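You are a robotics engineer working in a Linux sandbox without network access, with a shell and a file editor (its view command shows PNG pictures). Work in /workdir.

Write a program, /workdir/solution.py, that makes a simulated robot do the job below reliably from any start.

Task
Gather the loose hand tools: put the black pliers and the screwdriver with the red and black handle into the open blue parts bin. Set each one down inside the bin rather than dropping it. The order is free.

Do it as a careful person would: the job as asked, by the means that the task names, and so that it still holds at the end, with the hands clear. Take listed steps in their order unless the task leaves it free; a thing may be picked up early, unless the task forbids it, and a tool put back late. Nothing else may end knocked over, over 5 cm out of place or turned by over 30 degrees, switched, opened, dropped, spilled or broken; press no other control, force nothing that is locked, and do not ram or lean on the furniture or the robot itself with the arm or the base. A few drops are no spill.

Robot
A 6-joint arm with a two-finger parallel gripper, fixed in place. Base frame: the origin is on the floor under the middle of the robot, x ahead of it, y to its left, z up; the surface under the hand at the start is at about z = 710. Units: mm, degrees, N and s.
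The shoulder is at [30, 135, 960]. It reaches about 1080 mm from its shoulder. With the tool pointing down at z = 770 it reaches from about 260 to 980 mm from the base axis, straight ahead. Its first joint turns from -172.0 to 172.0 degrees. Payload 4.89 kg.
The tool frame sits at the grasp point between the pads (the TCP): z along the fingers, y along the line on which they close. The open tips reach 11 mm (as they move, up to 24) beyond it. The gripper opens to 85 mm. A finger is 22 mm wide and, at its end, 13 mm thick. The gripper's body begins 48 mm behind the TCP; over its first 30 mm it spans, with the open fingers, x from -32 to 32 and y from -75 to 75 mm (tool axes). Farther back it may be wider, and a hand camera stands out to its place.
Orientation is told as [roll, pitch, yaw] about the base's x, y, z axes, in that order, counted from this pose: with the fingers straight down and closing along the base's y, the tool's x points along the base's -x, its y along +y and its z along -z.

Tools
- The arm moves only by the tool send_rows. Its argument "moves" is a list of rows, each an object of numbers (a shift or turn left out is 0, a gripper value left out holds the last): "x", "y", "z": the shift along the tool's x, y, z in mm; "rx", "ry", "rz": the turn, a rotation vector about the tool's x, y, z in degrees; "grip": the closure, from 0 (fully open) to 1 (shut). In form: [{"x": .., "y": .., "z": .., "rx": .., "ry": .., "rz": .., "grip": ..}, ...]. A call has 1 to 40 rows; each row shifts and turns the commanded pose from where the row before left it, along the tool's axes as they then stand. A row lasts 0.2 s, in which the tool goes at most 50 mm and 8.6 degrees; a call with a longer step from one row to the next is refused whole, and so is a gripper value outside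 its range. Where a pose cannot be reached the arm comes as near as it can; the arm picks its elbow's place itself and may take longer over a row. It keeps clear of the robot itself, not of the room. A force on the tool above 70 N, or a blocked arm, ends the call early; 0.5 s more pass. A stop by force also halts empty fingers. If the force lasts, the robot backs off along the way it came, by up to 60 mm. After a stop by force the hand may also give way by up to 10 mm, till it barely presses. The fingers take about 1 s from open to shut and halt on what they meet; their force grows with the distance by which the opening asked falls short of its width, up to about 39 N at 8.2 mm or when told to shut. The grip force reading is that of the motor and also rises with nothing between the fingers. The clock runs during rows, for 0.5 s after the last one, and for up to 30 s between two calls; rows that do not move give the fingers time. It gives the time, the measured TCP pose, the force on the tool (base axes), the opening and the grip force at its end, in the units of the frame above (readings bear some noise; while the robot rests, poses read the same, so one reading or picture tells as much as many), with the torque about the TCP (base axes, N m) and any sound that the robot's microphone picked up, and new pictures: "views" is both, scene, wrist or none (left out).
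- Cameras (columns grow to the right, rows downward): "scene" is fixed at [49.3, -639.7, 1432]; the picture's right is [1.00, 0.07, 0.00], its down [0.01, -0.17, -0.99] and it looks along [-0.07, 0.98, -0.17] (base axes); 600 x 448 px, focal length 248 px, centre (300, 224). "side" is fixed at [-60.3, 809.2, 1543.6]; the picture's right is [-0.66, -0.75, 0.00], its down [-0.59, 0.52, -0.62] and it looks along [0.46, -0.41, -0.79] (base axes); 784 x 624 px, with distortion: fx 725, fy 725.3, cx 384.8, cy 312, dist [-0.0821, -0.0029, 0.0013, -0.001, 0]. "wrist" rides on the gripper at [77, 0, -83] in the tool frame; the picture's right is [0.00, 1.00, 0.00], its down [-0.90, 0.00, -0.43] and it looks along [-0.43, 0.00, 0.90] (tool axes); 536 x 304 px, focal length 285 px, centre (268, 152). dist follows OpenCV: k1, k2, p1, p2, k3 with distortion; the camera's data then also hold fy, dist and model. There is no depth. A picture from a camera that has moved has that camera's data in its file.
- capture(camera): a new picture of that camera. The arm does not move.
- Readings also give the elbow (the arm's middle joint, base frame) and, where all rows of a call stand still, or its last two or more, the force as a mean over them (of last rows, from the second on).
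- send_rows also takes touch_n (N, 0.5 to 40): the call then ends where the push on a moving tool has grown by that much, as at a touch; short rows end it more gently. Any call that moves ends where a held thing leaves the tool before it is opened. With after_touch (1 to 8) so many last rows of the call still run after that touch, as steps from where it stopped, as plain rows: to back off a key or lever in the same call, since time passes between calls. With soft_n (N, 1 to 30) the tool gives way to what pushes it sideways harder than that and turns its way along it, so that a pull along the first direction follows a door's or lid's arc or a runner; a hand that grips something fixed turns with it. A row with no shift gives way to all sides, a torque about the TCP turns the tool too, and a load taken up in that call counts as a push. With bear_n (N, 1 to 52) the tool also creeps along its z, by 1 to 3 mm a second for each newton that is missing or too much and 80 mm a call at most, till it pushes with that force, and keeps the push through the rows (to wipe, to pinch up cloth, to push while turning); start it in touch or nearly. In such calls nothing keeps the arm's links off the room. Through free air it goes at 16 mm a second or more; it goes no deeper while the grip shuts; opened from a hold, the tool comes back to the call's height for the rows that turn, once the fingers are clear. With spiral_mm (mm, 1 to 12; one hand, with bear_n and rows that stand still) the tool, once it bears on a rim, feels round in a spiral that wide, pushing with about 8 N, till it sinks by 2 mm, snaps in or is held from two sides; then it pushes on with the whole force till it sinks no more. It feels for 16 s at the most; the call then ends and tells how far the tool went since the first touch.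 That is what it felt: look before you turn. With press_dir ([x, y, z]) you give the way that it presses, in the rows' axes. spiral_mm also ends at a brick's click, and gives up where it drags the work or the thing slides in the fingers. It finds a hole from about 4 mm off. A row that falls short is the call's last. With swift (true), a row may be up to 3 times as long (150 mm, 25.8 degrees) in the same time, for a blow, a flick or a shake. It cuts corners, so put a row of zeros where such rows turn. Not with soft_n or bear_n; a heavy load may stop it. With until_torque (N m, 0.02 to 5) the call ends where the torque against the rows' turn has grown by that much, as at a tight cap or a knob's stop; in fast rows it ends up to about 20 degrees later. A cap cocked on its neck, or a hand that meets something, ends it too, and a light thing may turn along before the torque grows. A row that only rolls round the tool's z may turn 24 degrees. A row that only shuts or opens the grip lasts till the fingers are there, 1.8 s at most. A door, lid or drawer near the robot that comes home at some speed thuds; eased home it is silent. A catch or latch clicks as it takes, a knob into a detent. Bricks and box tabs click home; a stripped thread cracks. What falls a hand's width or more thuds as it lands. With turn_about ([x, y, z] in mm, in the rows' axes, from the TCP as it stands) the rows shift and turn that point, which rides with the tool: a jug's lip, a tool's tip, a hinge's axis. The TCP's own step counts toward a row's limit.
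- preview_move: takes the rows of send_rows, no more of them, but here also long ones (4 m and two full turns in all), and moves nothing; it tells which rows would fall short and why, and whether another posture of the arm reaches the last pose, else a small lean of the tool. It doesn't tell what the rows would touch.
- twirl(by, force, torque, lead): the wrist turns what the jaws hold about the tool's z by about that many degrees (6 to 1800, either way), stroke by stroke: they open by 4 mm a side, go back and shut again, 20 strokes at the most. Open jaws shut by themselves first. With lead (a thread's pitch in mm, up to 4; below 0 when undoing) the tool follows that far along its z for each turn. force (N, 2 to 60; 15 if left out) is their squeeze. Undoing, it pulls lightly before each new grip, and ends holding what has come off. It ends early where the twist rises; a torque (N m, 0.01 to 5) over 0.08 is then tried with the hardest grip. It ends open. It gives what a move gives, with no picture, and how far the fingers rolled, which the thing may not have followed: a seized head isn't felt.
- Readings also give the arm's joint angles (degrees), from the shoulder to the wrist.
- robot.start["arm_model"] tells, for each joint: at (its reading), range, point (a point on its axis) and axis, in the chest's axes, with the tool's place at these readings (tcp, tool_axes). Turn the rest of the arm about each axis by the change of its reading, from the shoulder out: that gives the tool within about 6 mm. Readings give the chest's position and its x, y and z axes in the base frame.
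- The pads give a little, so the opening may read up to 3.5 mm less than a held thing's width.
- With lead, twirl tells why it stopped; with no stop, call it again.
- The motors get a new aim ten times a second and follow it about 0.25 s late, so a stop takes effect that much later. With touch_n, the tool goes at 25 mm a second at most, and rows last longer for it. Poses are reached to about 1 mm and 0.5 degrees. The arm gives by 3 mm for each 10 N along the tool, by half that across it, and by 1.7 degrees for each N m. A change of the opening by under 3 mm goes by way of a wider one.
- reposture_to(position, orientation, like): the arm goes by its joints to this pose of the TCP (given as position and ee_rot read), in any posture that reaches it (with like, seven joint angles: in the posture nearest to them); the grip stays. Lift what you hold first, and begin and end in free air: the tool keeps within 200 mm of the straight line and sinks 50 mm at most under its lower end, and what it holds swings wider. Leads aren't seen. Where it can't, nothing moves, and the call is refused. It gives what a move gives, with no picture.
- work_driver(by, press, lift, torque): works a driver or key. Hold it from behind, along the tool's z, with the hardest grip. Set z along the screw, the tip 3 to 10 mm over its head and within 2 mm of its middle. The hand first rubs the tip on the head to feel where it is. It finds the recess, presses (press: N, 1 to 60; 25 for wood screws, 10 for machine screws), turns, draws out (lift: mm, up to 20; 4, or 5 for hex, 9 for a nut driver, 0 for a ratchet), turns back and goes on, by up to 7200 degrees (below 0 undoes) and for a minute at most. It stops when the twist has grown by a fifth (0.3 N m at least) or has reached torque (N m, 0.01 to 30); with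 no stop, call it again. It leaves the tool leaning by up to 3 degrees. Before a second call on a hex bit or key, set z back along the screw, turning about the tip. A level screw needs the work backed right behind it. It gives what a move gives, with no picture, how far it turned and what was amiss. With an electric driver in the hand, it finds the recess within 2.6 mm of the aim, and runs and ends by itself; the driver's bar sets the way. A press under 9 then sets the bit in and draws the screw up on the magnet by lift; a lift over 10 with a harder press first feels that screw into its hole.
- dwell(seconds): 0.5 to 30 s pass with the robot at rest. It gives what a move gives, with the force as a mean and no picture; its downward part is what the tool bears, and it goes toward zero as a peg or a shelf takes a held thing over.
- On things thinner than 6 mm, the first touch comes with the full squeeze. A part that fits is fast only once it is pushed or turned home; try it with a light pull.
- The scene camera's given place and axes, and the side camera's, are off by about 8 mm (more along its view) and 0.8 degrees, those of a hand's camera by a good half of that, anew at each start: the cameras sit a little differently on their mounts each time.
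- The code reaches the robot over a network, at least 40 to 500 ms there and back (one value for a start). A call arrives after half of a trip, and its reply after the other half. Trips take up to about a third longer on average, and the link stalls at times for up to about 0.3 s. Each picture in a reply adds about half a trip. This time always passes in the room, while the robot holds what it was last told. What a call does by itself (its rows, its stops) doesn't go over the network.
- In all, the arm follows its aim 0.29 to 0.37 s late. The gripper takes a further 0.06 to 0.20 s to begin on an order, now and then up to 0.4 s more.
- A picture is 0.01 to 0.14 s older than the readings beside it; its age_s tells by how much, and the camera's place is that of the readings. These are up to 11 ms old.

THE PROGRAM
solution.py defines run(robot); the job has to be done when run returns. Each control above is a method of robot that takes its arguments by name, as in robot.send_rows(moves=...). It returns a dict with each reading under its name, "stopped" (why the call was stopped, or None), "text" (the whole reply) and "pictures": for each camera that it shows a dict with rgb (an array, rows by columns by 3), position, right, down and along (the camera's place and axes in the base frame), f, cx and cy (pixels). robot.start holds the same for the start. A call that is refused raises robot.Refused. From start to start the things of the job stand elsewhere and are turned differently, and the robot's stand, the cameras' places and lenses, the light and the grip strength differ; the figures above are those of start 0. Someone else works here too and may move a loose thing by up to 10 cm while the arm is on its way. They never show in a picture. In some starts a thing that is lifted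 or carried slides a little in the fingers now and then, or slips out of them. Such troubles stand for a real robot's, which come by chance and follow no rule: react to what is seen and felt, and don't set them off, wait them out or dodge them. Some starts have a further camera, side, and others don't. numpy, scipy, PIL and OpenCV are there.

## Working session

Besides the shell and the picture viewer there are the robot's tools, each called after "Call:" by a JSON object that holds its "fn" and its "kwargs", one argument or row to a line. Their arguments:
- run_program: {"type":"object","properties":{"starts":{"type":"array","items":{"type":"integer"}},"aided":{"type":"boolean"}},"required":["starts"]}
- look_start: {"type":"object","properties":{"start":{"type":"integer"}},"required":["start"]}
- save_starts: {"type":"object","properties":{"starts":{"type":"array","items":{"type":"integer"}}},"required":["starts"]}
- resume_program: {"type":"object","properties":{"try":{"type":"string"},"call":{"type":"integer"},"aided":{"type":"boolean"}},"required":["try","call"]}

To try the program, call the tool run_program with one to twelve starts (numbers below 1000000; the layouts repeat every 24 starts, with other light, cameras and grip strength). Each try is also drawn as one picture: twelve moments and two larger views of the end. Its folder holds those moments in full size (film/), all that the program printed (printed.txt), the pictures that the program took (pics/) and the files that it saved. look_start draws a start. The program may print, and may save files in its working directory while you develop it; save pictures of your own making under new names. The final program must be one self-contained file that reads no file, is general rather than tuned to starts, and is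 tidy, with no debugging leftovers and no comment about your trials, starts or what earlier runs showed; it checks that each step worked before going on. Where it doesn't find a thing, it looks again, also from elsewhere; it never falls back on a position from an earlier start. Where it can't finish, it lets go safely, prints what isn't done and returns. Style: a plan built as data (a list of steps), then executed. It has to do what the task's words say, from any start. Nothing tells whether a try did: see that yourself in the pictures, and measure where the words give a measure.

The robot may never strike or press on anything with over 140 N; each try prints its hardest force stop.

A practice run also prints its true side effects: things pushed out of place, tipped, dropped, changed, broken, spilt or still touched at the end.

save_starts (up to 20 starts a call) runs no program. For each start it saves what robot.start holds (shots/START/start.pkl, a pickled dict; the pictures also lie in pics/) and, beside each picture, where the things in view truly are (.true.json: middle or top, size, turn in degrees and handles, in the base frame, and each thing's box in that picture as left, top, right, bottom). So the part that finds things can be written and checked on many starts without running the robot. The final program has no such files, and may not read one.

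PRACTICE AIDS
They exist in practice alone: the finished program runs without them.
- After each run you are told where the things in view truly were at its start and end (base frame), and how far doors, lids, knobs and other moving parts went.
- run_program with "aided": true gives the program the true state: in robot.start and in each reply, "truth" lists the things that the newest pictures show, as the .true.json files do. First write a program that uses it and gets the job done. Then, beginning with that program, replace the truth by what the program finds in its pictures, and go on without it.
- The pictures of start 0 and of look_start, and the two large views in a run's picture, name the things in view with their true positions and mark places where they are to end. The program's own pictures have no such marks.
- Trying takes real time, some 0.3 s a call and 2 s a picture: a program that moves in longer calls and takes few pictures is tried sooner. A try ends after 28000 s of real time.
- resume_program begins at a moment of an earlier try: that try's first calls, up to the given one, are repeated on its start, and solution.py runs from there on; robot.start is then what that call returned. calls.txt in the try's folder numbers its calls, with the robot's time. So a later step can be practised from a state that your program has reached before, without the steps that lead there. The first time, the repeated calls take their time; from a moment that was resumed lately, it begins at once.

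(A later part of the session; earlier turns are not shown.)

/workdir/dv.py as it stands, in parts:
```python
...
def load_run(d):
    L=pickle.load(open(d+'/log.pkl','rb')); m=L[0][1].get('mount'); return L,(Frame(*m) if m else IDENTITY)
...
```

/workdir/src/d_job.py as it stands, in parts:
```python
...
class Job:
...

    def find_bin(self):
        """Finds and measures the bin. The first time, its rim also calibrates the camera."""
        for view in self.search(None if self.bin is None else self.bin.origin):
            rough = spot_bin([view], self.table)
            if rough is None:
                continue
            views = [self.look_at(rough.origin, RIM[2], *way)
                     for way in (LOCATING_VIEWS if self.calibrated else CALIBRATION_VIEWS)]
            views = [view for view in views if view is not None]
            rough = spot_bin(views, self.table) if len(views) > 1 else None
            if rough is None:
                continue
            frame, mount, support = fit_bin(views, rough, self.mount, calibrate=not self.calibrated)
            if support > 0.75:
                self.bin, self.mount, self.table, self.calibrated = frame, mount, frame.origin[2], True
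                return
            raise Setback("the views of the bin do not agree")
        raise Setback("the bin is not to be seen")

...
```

View /workdir/v/m.png

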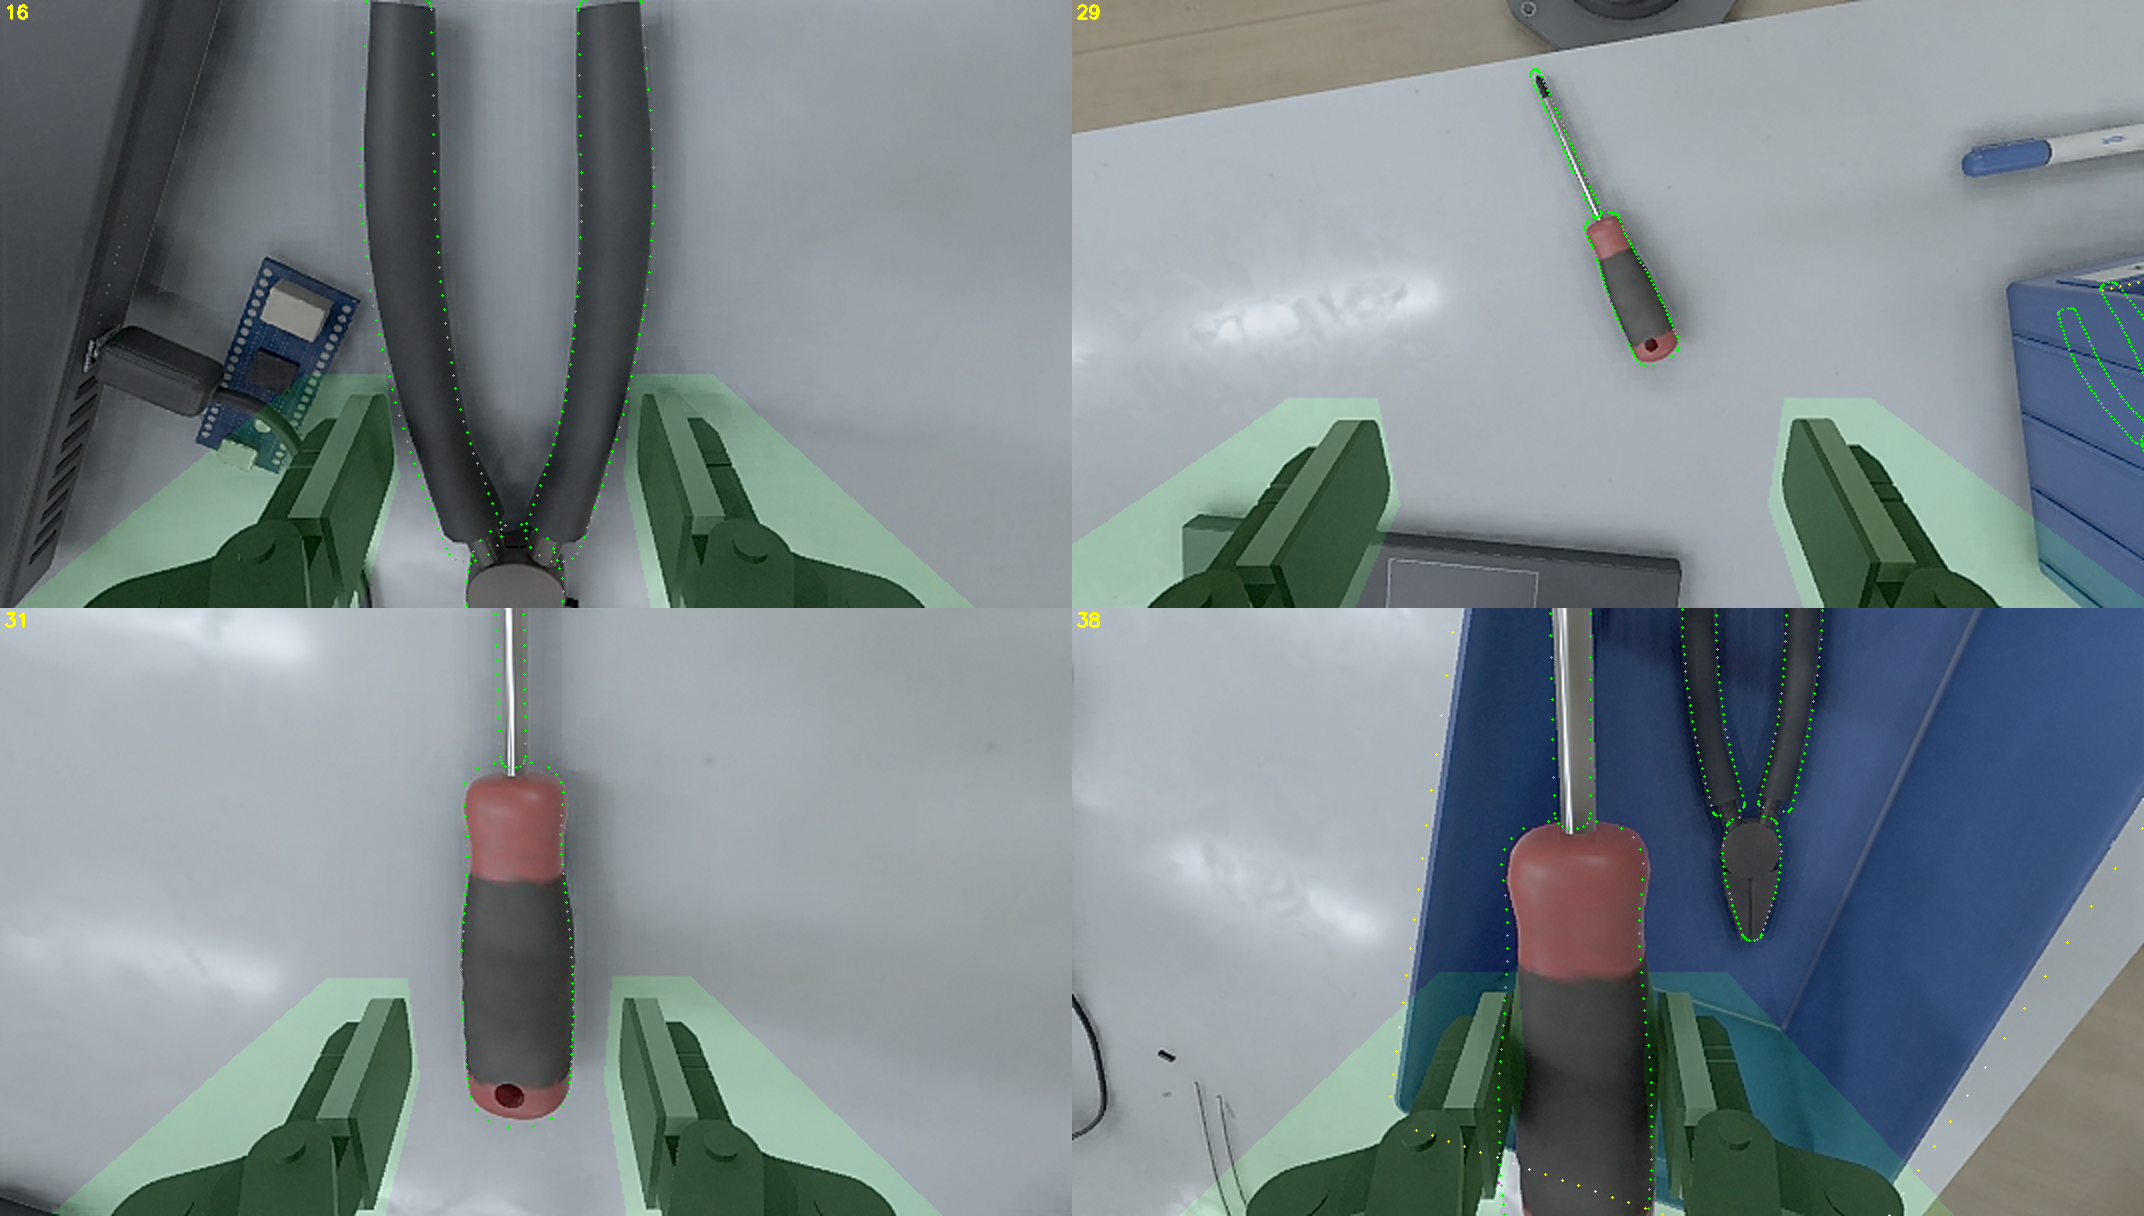

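Call:
{"fn": "run_program", "kwargs": {
  "starts": [1,5,7,8,10,18],
  "aided": true
}}

```text
start 1: the program ran to its end; ended at 2135 s after 363 calls; force stops 0; side effects: pliers was dropped, not set down; picture: runs/008_start1/film.png
truly, at the start (base frame, mm): black pliers middle [606.0, 676.0, 717.0], turned -120.0 degrees; parts bin top [311.0, 876.0, 714.0], turned -140.0 degrees; cross screwdriver middle [355.0, 528.0, 725.0], turned -68.0 degrees; marker pen middle [127.0, 552.0, 719.0], turned -45.0 degrees; parts bin middle [311.0, 876.0, 772.0], turned -140.0 degrees; pliers handle middle [618.0, 661.0, 717.0], turned to -0.0 degrees (shut 0.0, open 30.0)
truly, at the end (base frame, mm): black pliers middle [348.0, 851.0, 721.0], turned 173.0 degrees; parts bin top [314.0, 875.0, 714.0], turned -140.0 degrees; cross screwdriver middle [308.0, 877.0, 727.0], turned -64.0 degrees
truly, parts that move: pliers handle turns from 0 (shut) to 30 (open) degrees: -0 at the start, -0 to 0.1 on the way, -0 at the end; orange box lid turns from 0 (shut) to 120 (open) degrees: 2 at the start, 2 to 2 on the way, 2 at the end; black laptop lid turns from 0 (shut) to 105 (open) degrees: 107 at the start, 107 to 107 on the way, 107 at the end; space bar slides from 0 (shut) to 2 (open) mm: -0 at the start, -0 to -0 on the way, -0 at the end
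Trying to put the pliers into the bin: the move was stopped (stopped in row 11: the held thing left the tool; the commanded pose is now the measured one).
Trying to put the pliers into the bin: the hand did not get where it was sent.
Trying to put the pliers into the bin: the hand did not get where it was sent.
Trying to put the pliers into the bin: the hand did not get where it was sent.
Trying to put the pliers into the bin: the hand did not get where it was sent.
Trying to put the pliers into the bin: the hand did not get where it was sent.
Trying to put the screwdriver into the bin: the move was stopped (stopped in row 10: the held thing left the tool; the commanded pose is now the measured one).
Trying to put the screwdriver into the bin: the move was stopped (stopped in row 8: the held thing left the tool; the commanded pose is now the measured one).
Trying to put the screwdriver into the bin: the move was stopped (stopped in row 10: the held thing left the tool; the commanded pose is now the measured one).
Trying to put the screwdriver into the bin: the move was stopped (stopped in row 12: the held thing left the tool; the commanded pose is now the measured one).
Trying to see that the pliers are still in the bin: the hand did not get where it was sent.
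Trying to see that the pliers are still in the bin: the hand did not get where it was sent.
Trying to see that the pliers are still in the bin: the hand did not get where it was sent.
Trying to see that the pliers are still in the bin: the hand did not get where it was sent.
Trying to see that the pliers are still in the bin: the hand did not get where it was sent.
Trying to see that the pliers are still in the bin: the hand did not get where it was sent.
Not done: pliers not in the bin.

start 5: the program ran to its end; ended at 1930 s after 367 calls; force stops 0; side effects: none; picture: runs/008_start5/film.png
truly, at the start (base frame, mm): black pliers middle [606.0, 676.0, 717.0], turned -120.0 degrees; parts bin top [240.0, 819.0, 714.0], turned -76.0 degrees; cross screwdriver middle [420.0, 701.0, 725.0], turned 59.0 degrees; marker pen middle [127.0, 552.0, 719.0], turned -45.0 degrees; parts bin middle [240.0, 819.0, 772.0], turned -76.0 degrees; pliers handle middle [618.0, 661.0, 717.0], turned to -0.0 degrees (shut 0.0, open 30.0); space bar middle [678.0, 447.0, 731.0], slid to -0.0 (shut 0.0, open 2.0)
truly, at the end (base frame, mm): black pliers middle [217.0, 827.0, 721.0], turned -147.0 degrees; parts bin top [240.0, 819.0, 714.0], turned -76.0 degrees; cross screwdriver middle [251.0, 802.0, 729.0], turned -144.0 degrees
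truly, parts that move: pliers handle turns from 0 (shut) to 30 (open) degrees: -0 at the start, -0 to -0 on the way, 0 at the end; space bar slides from 0 (shut) to 2 (open) mm: -0 at the start, -0 to -0 on the way, -0 at the end; black laptop lid turns from 0 (shut) to 105 (open) degrees: 107 at the start, 107 to 107 on the way, 107 at the end; orange box lid turns from 0 (shut) to 120 (open) degrees: 2 at the start, 2 to 2 on the way, 2 at the end
Trying to put the screwdriver into the bin: the hand did not get where it was sent.
Trying to put the screwdriver into the bin: the hand did not get where it was sent.
Trying to put the screwdriver into the bin: the screwdriver is no longer where it was seen.
Trying to put the screwdriver into the bin: the hand did not get where it was sent.
Trying to put the screwdriver into the bin: the hand did not get where it was sent.
Trying to put the screwdriver into the bin: the hand did not get where it was sent.
Trying to see that the pliers are still in the bin: the hand did not get where it was sent.
Trying to see that the pliers are still in the bin: the hand did not get where it was sent.
Trying to see that the pliers are still in the bin: the hand did not get where it was sent.
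Trying to see that the pliers are still in the bin: the hand did not get where it was sent.
Trying to see that the pliers are still in the bin: the hand did not get where it was sent.
Trying to see that the pliers are still in the bin: the hand did not get where it was sent.
Not done: pliers and screwdriver not in the bin.

start 7: the program ran to its end; ended at 355 s after 87 calls; force stops 0; side effects: none; picture: runs/008_start7/film.png
truly, at the start (base frame, mm): black pliers middle [642.0, 570.0, 717.0], turned -120.0 degrees; parts bin top [462.0, 723.0, 714.0], turned -6.0 degrees; cross screwdriver middle [307.0, 242.0, 725.0], turned -13.0 degrees; marker pen middle [163.0, 445.0, 719.0], turned -45.0 degrees; parts bin middle [462.0, 723.0, 772.0], turned -6.0 degrees
truly, at the end (base frame, mm): black pliers middle [466.0, 708.0, 721.0], turned -119.0 degrees; parts bin top [463.0, 722.0, 714.0], turned -6.0 degrees; cross screwdriver middle [437.0, 731.0, 729.0], turned -113.0 degrees; parts bin middle [463.0, 722.0, 772.0], turned -6.0 degrees; pliers handle middle [479.0, 693.0, 721.0], turned to -0.0 degrees (shut 0.0, open 30.0); orange box lid middle [695.0, 845.0, 766.0], turned to 2.0 degrees (shut 0.0, open 120.0); cut cable tie middle [684.0, 715.0, 711.0]; cut cable tie middle [699.0, 711.0, 711.0]; orange box middle [700.0, 849.0, 736.0], turned -59.0 degrees; laptop charging cord middle [729.0, 601.0, 715.0]; laptop charging plug middle [698.0, 510.0, 721.0], turned 122.0 degrees; blue circuit board middle [699.0, 514.0, 714.0], turned 31.0 degrees
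truly, parts that move: orange box lid turns from 0 (shut) to 120 (open) degrees: 2 at the start, 2 to 2 on the way, 2 at the end; pliers handle turns from 0 (shut) to 30 (open) degrees: -0 at the start, -0 to 0.1 on the way, -0 at the end; black laptop lid turns from 0 (shut) to 105 (open) degrees: 107 at the start, 107 to 107.1 on the way, 107.1 at the end; space bar slides from 0 (shut) to 2 (open) mm: -0 at the start, -0 to -0 on the way, -0 at the end
Trying to put the pliers into the bin: the move was stopped (stopped in row 8: the held thing left the tool; the commanded pose is now the measured one).
Trying to put the pliers into the bin: the move was stopped (stopped in row 9: the held thing left the tool; the commanded pose is now the measured one).
Both tools lie in the bin.

start 8: the program ran to its end; ended at 1834 s after 351 calls; force stops 0; side effects: none; picture: runs/008_start8/film.png
truly, at the start (base frame, mm): black pliers middle [677.0, 676.0, 717.0], turned -120.0 degrees; parts bin top [260.0, 784.0, 714.0], turned -10.0 degrees; cross screwdriver middle [334.0, 412.0, 725.0], turned 170.0 degrees; marker pen middle [198.0, 552.0, 719.0], turned -45.0 degrees; space bar middle [749.0, 447.0, 731.0], slid to -0.0 (shut 0.0, open 2.0); pliers handle middle [689.0, 660.0, 717.0], turned to -0.0 degrees (shut 0.0, open 30.0); laptop charging plug middle [734.0, 616.0, 722.0], turned 117.0 degrees; black laptop middle [789.0, 431.0, 720.0], turned -60.0 degrees; blue circuit board middle [721.0, 634.0, 714.0], turned 31.0 degrees; parts bin middle [260.0, 784.0, 772.0], turned -10.0 degrees
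truly, at the end (base frame, mm): black pliers middle [244.0, 768.0, 721.0], turned -79.0 degrees; parts bin top [259.0, 784.0, 714.0], turned -10.0 degrees; cross screwdriver middle [293.0, 780.0, 729.0], turned -86.0 degrees; parts bin middle [259.0, 784.0, 772.0], turned -10.0 degrees; pliers handle middle [263.0, 765.0, 721.0], turned to 0.0 degrees (shut 0.0, open 30.0); marker pen middle [198.0, 552.0, 719.0], turned -45.0 degrees
truly, parts that move: space bar slides from 0 (shut) to 2 (open) mm: -0 at the start, -0 to -0 on the way, -0 at the end; pliers handle turns from 0 (shut) to 30 (open) degrees: -0 at the start, -0 to -0 on the way, 0 at the end; black laptop lid turns from 0 (shut) to 105 (open) degrees: 107 at the start, 107 to 107 on the way, 107 at the end; orange box lid turns from 0 (shut) to 120 (open) degrees: 2 at the start, 2 to 2 on the way, 2 at the end
Trying to put the pliers into the bin: the hand did not get where it was sent.
Trying to put the screwdriver into the bin: the hand did not get where it was sent.
Trying to put the screwdriver into the bin: the hand did not get where it was sent.
Trying to put the screwdriver into the bin: the fingers did not come down on the table beside the screwdriver.
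Trying to put the screwdriver into the bin: the hand did not get where it was sent.
Trying to put the screwdriver into the bin: the hand did not get where it was sent.
Trying to put the screwdriver into the bin: the hand did not get where it was sent.
Trying to see that the pliers are still in the bin: the hand did not get where it was sent.
Trying to see that the pliers are still in the bin: the hand did not get where it was sent.
Trying to see that the pliers are still in the bin: the hand did not get where it was sent.
Not done: screwdriver not in the bin.

start 10: the program ran to its end; ended at 229 s after 54 calls; force stops 0; side effects: none; picture: runs/008_start10/film.png
truly, at the start (base frame, mm): black pliers middle [606.0, 676.0, 717.0], turned -120.0 degrees; parts bin top [251.0, 814.0, 714.0], turned -141.0 degrees; cross screwdriver middle [450.0, 715.0, 725.0], turned -123.0 degrees; marker pen middle [127.0, 552.0, 719.0], turned -45.0 degrees; parts bin middle [251.0, 814.0, 772.0], turned -141.0 degrees
truly, at the end (base frame, mm): black pliers middle [243.0, 826.0, 721.0], turned 109.0 degrees; parts bin top [251.0, 814.0, 714.0], turned -140.0 degrees; cross screwdriver middle [282.0, 835.0, 729.0], turned 113.0 degrees; parts bin middle [251.0, 814.0, 772.0], turned -140.0 degrees; pliers handle middle [223.0, 826.0, 721.0], turned to 0.0 degrees (shut 0.0, open 30.0); marker pen middle [127.0, 552.0, 719.0], turned -45.0 degrees
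truly, parts that move: pliers handle turns from 0 (shut) to 30 (open) degrees: -0 at the start, -0 to -0 on the way, 0 at the end; orange box lid turns from 0 (shut) to 120 (open) degrees: 2 at the start, 2 to 2 on the way, 2 at the end; black laptop lid turns from 0 (shut) to 105 (open) degrees: 107 at the start, 107 to 107 on the way, 107 at the end; space bar slides from 0 (shut) to 2 (open) mm: -0 at the start, -0 to -0 on the way, -0 at the end
Both tools lie in the bin.

start 18: the program ran to its end; ended at 510 s after 129 calls; force stops 0; side effects: none; picture: runs/008_start18/film.png
truly, at the start (base frame, mm): black pliers middle [642.0, 641.0, 717.0], turned -120.0 degrees; parts bin top [332.0, 891.0, 714.0], turned 147.0 degrees; cross screwdriver middle [389.0, 283.0, 725.0], turned 71.0 degrees; space bar middle [714.0, 411.0, 731.0], slid to -0.0 (shut 0.0, open 2.0); marker pen middle [163.0, 516.0, 719.0], turned -45.0 degrees; pliers handle middle [654.0, 625.0, 717.0], turned to -0.0 degrees (shut 0.0, open 30.0); laptop charging plug middle [698.0, 581.0, 722.0], turned 117.0 degrees; blue circuit board middle [686.0, 598.0, 714.0], turned 31.0 degrees; black laptop middle [753.0, 396.0, 720.0], turned -60.0 degrees
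truly, at the end (base frame, mm): black pliers middle [318.0, 904.0, 721.0], turned 37.0 degrees; parts bin top [330.0, 897.0, 714.0], turned 146.0 degrees; cross screwdriver middle [355.0, 883.0, 722.0], turned 39.0 degrees; parts bin middle [330.0, 897.0, 772.0], turned 146.0 degrees; pliers handle middle [313.0, 923.0, 721.0], turned to 0.0 degrees (shut 0.0, open 30.0); orange box lid middle [695.0, 916.0, 766.0], turned to 2.0 degrees (shut 0.0, open 120.0)
truly, parts that move: space bar slides from 0 (shut) to 2 (open) mm: -0 at the start, -0 to -0 on the way, -0 at the end; pliers handle turns from 0 (shut) to 30 (open) degrees: -0 at the start, -0 to -0 on the way, 0 at the end; orange box lid turns from 0 (shut) to 120 (open) degrees: 2 at the start, 2 to 2 on the way, 2 at the end; black laptop lid turns from 0 (shut) to 105 (open) degrees: 107 at the start, 107 to 107 on the way, 107 at the end
Trying to put the screwdriver into the bin: the move was stopped (stopped in row 40: the held thing left the tool; the commanded pose is now the measured one).
Trying to put the screwdriver into the bin: the screwdriver does not lie in the fingers as it should.
While freeing the hand: the move was stopped (stopped in row 23: the held thing left the tool; the commanded pose is now the measured one).
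Trying to put the screwdriver into the bin: the move was stopped (stopped in row 12: the held thing left the tool; the commanded pose is now the measured one).
Trying to put the screwdriver into the bin: the screwdriver does not lie in the fingers as it should.
Trying to see that the pliers are still in the bin: the fingers did not come down on the table beside the pliers.
Both tools lie in the bin.
```

```bash
cd /workdir; cat > tr.py <<'E'
import sys,re
# tr.py run first last : compact trace
d=sys.argv[1]; a=int(sys.argv[2]) if len(sys.argv)>2 else 0; b=int(sys.argv[3]) if len(sys.argv)>3 else 999
from dv import *
L,_=load_run('runs/'+d); on=a==0
for l in open(f'runs/{d}/trace.txt'):
    l=l.rstrip(); m=re.match(r'(\d+) ',l)
    if m:
        k=int(m[1]); on=a<=k<=b
        l=re.sub(r' F \[[^]]*\]','',l); l=re.sub(r'stopped in row (\d+): (the force on the tool ch.*)',r'TOUCH\1',l)
        t=L[k][1].get('truth')
        if t and 'PIC' in l: l+=' T:'+' '.join(f"{x['name'][6:9]}{[int(v) for v in x['centre']]}y{x['yaw']:.0f}t{x['tilt']}" for x in t if x['name'] in('black pliers','cross screwdriver'))
    if on:
        l=re.sub(r' \(\d+\.\ds\)| mount \[[^]]*\] \[[^]]*\]' if 'find_bin' not in l else '$^','',l).replace(', ',',').replace('.0,',',').replace('.0]',']').replace('np.float64','').replace('      ','  ').replace('search/','').replace('look_at/travel','look').replace('screwdriver','sd').replace('pliers','pl')
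        print(l[:200])
E
python tr.py 008_start1 9 36; grep -B1 "RECOVER.*not get" runs/008_start1/trace.txt | head -4
```

```text
9 find_bin/look 35.7 err [-0.7,-1,-1.1] [243.3,821.1,1119.7] [-18.9,9.3,139.9] gap 85.3 0.2 j -70.7 PIC T:pli[606,676,717]y-120t0 scr[355,528,725]y-68t0
10 find_bin/look 39.8 err [-0.5,-0.6,0.3] [305.6,863.8,1011.4] [-6.7,7.5,-146.3] gap 85.3 0.0 j -148.9 PIC T:pli[606,676,717]y-120t0 scr[355,528,725]y-68t0
  spot_bin [309.3,878.6,710] [0,0,130]
  fit_bin [311.1,876.8,707.8] [0,0,130.1] sup 0.99 ov 0.88
11 find_tool/look 45.6 err [-0.4,-2.2,0.3] [60,788.6,1155.2] [0,-3.1,90] gap 85.3 0.2 j -9.9 PIC T:pli[606,676,717]y-120t0 scr[355,528,725]y-68t0
  spot_tool pl [225,1230] 55 sp 0 sc 0.37;  [228,1176] -120 sp 18 sc 0.37;  [219,1167] 85 sp 0 sc 0.37;
  fit_tool pl [222.5,1224.1,714.8] [0.2,-0.7,56.6] sp 10.6 sup 0.35 inhand [411,-162.5,-463.3] [-1.6,1.9,-33.4]
  fit_tool pl [230,1180,715.8] [-0.2,0.5,-123.2] sp 19.7 sup 0.33 inhand [367.1,-170,-460] [1.5,-2.1,146.8]
  fit_tool pl [219.6,1173.2,715.4] [0,-0.2,83.7] sp -0.1 sup 0.26 inhand [360.2,-159.6,-460] [-0.3,2.9,-6.3]
12 find_tool/look 51.7 err [-0.3,-1.9,1.8] [59.9,669.5,1170] [0.1,11.9,90] gap 85.3 0.1 j -10.5 PIC T:pli[606,676,717]y-120t0 scr[355,528,725]y-68t0
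  spot_tool pl [361,524] 120 sp 0 sc 0.31;  [304,575] -35 sp 27 sc 0.28;  [163,1034] 50 sp 9 sc 0.24;
13 find_tool/look 57.7 err [-0.6,-1.4,-0.7] [617.9,558,1152.7] [0.1,-3.2,44.8] gap 85.3 0.1 j -9.8 PIC T:pli[606,676,717]y-120t0 scr[355,528,725]y-68t0
  spot_tool pl [610,673] 60 sp 0 sc 0.79;  [1180,835] 40 sp 9 sc 0.44;  [574,610] -120 sp 0 sc 0.40;
  fit_tool pl [611.4,674.7,716.2] [0,-0.6,60.3] sp 0.4 sup 0.88 inhand [53.1,86.6,-440.3] [0.8,2.5,15.5]
  fit_tool pl [1187,847.6,715.9] [0.1,-0.1,41.7] sp 10.4 sup 0.38 inhand [582.6,-196.3,-469.7] [-0.2,3.1,-3.1]
  fit_tool pl [570.5,603.2,715.4] [-0,0.2,-119.8] sp 0.4 sup 0.51 inhand [-26.2,64.7,-436.7] [-0.8,-2.9,-164.6]
14 find_tool/look 65.5 err [-0.7,-0.6,-0.3] [562.1,675,1008.2] [0,16.9,-179.5] gap 85.3 0.2 j -134.1 PIC T:pli[606,676,717]y-120t0 scr[355,528,725]y-68t0
  spot_tool pl [610,673] 60 sp 0 sc 0.81;  [574,610] -120 sp 0 sc 0.40;  [643,661] -130 sp 27 sc 0.39;
  fit_tool pl [611.5,673.8,717.4] [0,-0.2,60.2] sp 0.4 sup 0.86 inhand [37.3,1.6,-292.6] [14.7,8.2,-119.2]
  fit_tool pl [570.2,601.7,716.1] [0,0,-119.8] sp 0.5 sup 0.49 inhand [77.8,73.3,-281.7] [-14.7,-8.4,60.8]
  grasp_options 170 Grip(point=(0,0),skew=0,width=46,opening=(56.29358517657474),cost=0) [0,0,16.1] [0,0,0]
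15 pick_up/travel 73.7 err [-1.4,-0.4,-1.9] [610.8,673.8,884.2] [-0.1,-0.2,60.4] gap 56.2 0.0 j -18.5
16 pick_up 80.0 err [-1.4,-1.1,-0.3] [611.5,673.1,764.1] [-0.1,-0.2,60.4] gap 56.2 0.1 j -18.5 PIC T:pli[606,676,717]y-120t0 scr[355,528,725]y-68t0
  fit_tool pl [611.5,672.5,719.3] [0,-0.7,60.1] sp 0.1 sup 0.81 inhand [-0.7,-0.3,-44.8] [0.1,-0.5,-0.3]
17 pick_up 82.0 err [-1.4,-0.4,-0.6] [611.4,673,764.1] [-0.1,-0.7,59.9] gap 56.2 0.0 j -18.1
18 pick_up/feel_down 84.3 err [-1.9,-0.3,-0.6] [610.9,672.4,740.1] [-0.1,-0.7,59.9] gap 56.2 0.1 j -18.1
19 pick_up/feel_down 87.1 err [-2.7,-0.2,0] [610.7,672.4,729.7] [0,-0.7,59.9] gap 56.2 0.4 j -18.1  TOUCH10
20 pick_up 88.8 err [-2.1,0.2,0.3] [612,672.7,733.2] [-0.1,-0.7,59.9] gap 56.2 0.0 j -18.1 PIC T:pli[606,676,717]y-120t0 scr[355,528,725]y-68t0
  fit_tool pl [611.4,672.2,718.9] [0.1,0.3,60.2] sp -0.1 sup 0.86 inhand [-0.9,0.3,-14.3] [0.2,1,0.3]
21 pick_up/set_gap 91.3 err [-2.1,0.1,0.5] [612,672.6,733.4] [-0.1,-0.7,59.9] gap 46.5 22.3 j -18.1
22 pick_up 94.9 err [-1.9,-0.9,-1.1] [611.7,671.3,884.2] [-0.1,-0.7,59.9] gap 45.8 21.0 j -18.2 PIC T:pli[604,672,867]y-120t2 scr[355,528,725]y-68t0
  fit_tool pl [609.7,667.9,868.7] [0.6,1.5,59.8] sp -0.4 sup 0.82 inhand [-4.1,0.1,-15.5] [0.7,2.2,-0.1]
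  best_placement 1200 tool [-18,7,19.8] [0,7,-160] hand [-23,5,34.9] [-0.7,4.8,-159.9] cost 9.5
23 set_down/line_up 102.6 err [0,0,0] [406.3,818.6,889.2] [1.1,3.3,-5.5] gap 0.0 12.7 j 62.9 PIC stopped in row 11: the held thing left the tool; the command T:pli[371,843,778]y178t42 scr[355,528,725]
RECOVER <run_path>.Setback: the move was stopped (stopped in row 11: the held thing left the tool; the commanded pose is now the measured one)
24 find_tool/look/rise 105.1 err [2.9,-1.3,0.4] [397.5,789.7,1008.2] [1,3.3,-5.5] gap 0.0 17.9 j 62.4
25 find_tool/look 112.2 err [2.4,-1.8,0.4] [358.6,803.6,1007.9] [0.1,16.9,-162.8] gap 85.3 0.1 j -134.4 PIC T:pli[349,851,721]y173t0 scr[355,528,725]y-68t0
  spot_tool pl [345,848] -5 sp 0 sc 0.56;  [270,857] 170 sp 0 sc 0.39;  [321,806] 150 sp 27 sc 0.32;
  fit_tool pl [348.2,845.8,730.5] [-1.2,-3.6,-6.2] sp 0.3 sup 0.55 inhand [78.2,-43.8,-266.1] [-7.8,11.9,156.2]
  fit_tool pl [274.2,854.8,722.1] [-0.5,5.9,170.9] sp 2.1 sup 0.39 inhand [145.7,-74.3,-254.3] [7,-9.3,-26.5]
26 find_tool/look 115.6 err [1.7,-1.9,-0.8] [301.5,827.8,1006.6] [0.1,16.8,-158.6] gap 85.3 0.0 j -134.4 PIC T:pli[349,851,721]y173t0 scr[355,528,725]y-68t0
  spot_tool pl [347,846] -5 sp 0 sc 0.54;  [275,855] 170 sp 0 sc 0.37;  [347,561] 120 sp 0 sc 0.33;
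  fit_tool pl [353.3,844.6,737] [0.2,10.4,-7.2] sp -0.8 sup 0.52 inhand [25.9,2.7,-273.8] [-8.5,25,148.8]
27 find_tool/look 126.0 err [2.7,-0.8,0.4] [413.4,770.7,1127.1] [0.2,17,-82.9] gap 85.3 0.1 j 137.1
28 find_tool/look 127.3 err [2.7,-0.8,0.4] [413.4,770.7,1127.1] [0.3,17,-82.8] gap 85.3 0.0 j 137.0 PIC T:pli[349,851,721]y173t0 scr[355,528,725]y-68t0
  spot_tool pl [345,847] -5 sp 0 sc 0.61;  [273,856] 170 sp 0 sc 0.37;  [324,592] -65 sp 0 sc 0.30;
  fit_tool pl [347.9,847,725] [-2.5,-0.6,-5.4] sp 0.4 sup 0.57 inhand [37.3,-57.6,-408.8] [-19.1,-4,78.1]
  fit_tool pl [278.3,855,723.8] [-1,0.5,170.9] sp 1.8 sup 0.38 inhand [21.7,-125.6,-414.4] [15.5,4.9,-105.5]
29 find_tool/look 137.8 err [2.8,-2.5,-0.3] [302,827.5,1007.2] [0.2,17,-158.8] gap 85.3 0.1 j -134.2
30 find_tool/look 139.2 err [3,-2.5,-0.3] [302.2,827.5,1007.2] [0.1,17,-158.9] gap 85.3 0.2 j -134.1 PIC T:pli[349,851,721]y173t0 scr[355,528,725]y-68t0
  spot_tool pl [345,846] -5 sp 0 sc 0.55;  [273,855] 170 sp 0 sc 0.37;  [333,555] 100 sp 0 sc 0.33;
  fit_tool pl [347.2,847.1,727.6] [-2,-4.4,-5.6] sp 0.7 sup 0.51 inhand [34.9,-2.6,-281.7] [-9.5,10.8,152.9]
31 find_tool/look 146.3 err [2.6,-0.6,-0.4] [618,560.3,1155.1] [-0.2,-3,45.1] gap 85.3 0.0 j -9.8 PIC T:pli[349,851,721]y173t0 scr[355,528,725]y-68t0
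  spot_tool pl [1182,839] 40 sp 9 sc 0.43;  [1233,851] -150 sp 27 sc 0.38;  [993,311] -125 sp 0 sc 0.27;
  fit_tool pl [1189,849.7,715.7] [0.1,0.1,42.5] sp 7.7 sup 0.39 inhand [584.3,-198.5,-471.3] [0.1,3.1,-2.6]
  fit_tool pl [1230.6,849.4,714.5] [-0.2,-0.2,-145.8] sp 26.8 sup 0.28 inhand [613.3,-228.2,-474.1] [0.2,-3.2,169.1]
32 find_tool/look 153.0 err [1.8,-1.3,1.6] [59.2,789,1157.2] [-0.2,-2.9,90] gap 85.3 0.1 j -9.8 PIC T:pli[349,851,721]y173t0 scr[355,528,725]y-68t0
  spot_tool pl [221,1175] 85 sp 0 sc 0.37;  [227,1175] -120 sp 18 sc 0.37;  [257,1253] -130 sp 0 sc 0.34;
  fit_tool pl [218.6,1174.9,714.9] [0,0.1,83.2] sp -2.6 sup 0.27 inhand [363,-157.8,-461.8] [-0.1,3,-6.8]
  fit_tool pl [229.5,1181.3,715.9] [-0.2,0.4,-123.3] sp 19.4 sup 0.33 inhand [369.4,-168.7,-461.2] [1.3,-2.1,146.7]
33 find_tool/look 159.5 err [3.5,-1,1.3] [534.9,473.5,1168.2] [-0.1,11.9,45] gap 85.3 0.1 j -10.6 PIC T:pli[349,851,721]y173t0 scr[355,528,725]y-68t0
  spot_tool pl [381,511] 135 sp 27 sc 0.34;  [960,277] 35 sp 0 sc 0.31;  [261,853] 155 sp 27 sc 0.31;
34 find_tool/look 165.3 err [1.8,-1.4,-0.7] [58.3,668.9,1166.5] [-0.1,12.2,90] gap 85.3 0.0 j -10.3 PIC T:pli[349,851,721]y173t0 scr[355,528,725]y-68t0
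  spot_tool pl [364,520] 120 sp 0 sc 0.30;  [304,577] -35 sp 27 sc 0.28;  [631,934] 135 sp 9 sc 0.23;
35 find_tool/look 171.3 err [2.4,-3.3,2.5] [392.5,330,1169.1] [0,17.1,45] gap 85.3 0.0 j -13.9 PIC T:pli[349,851,721]y173t0 scr[355,528,725]y-68t0
  spot_tool pl [382,511] 135 sp 27 sc 0.34;  [583,382] -45 sp 18 sc 0.29;  [619,382] 130 sp 0 sc 0.27;
36 find_tool/look 176.5 err [2.1,-1.5,0.6] [59.7,471.1,1164.1] [-0.1,17,89.7] gap 85.3 0.0 j -13.4 PIC T:pli[349,851,721]y173t0 scr[355,528,725]y-68t0
  spot_tool pl [362,522] 120 sp 0 sc 0.32;  [575,468] 135 sp 9 sc 0.26;  [530,486] -45 sp 0 sc 0.26;
58 find_tool/search/look_at/travel 319.9 err [237.2, 149.9, -1.8] [-39.9, 423.2, 1161.1] [-2.7, 9.3, 176.3] F [0.1, -0.3, -0.6] gap 85.3 0.0 j -85.9 PIC  
RECOVER <run_path>.Setback: the hand did not get where it was sent
--
75 find_tool/search/look_at/travel 424.7 err [183.4, 384.8, 56.4] [-418.5, 460.6, 1177.6] [0.1, 11.9, 135.4] F [0.0, 0.6, 0.7] gap 85.3 0.0 j -10.0 PIC  
```

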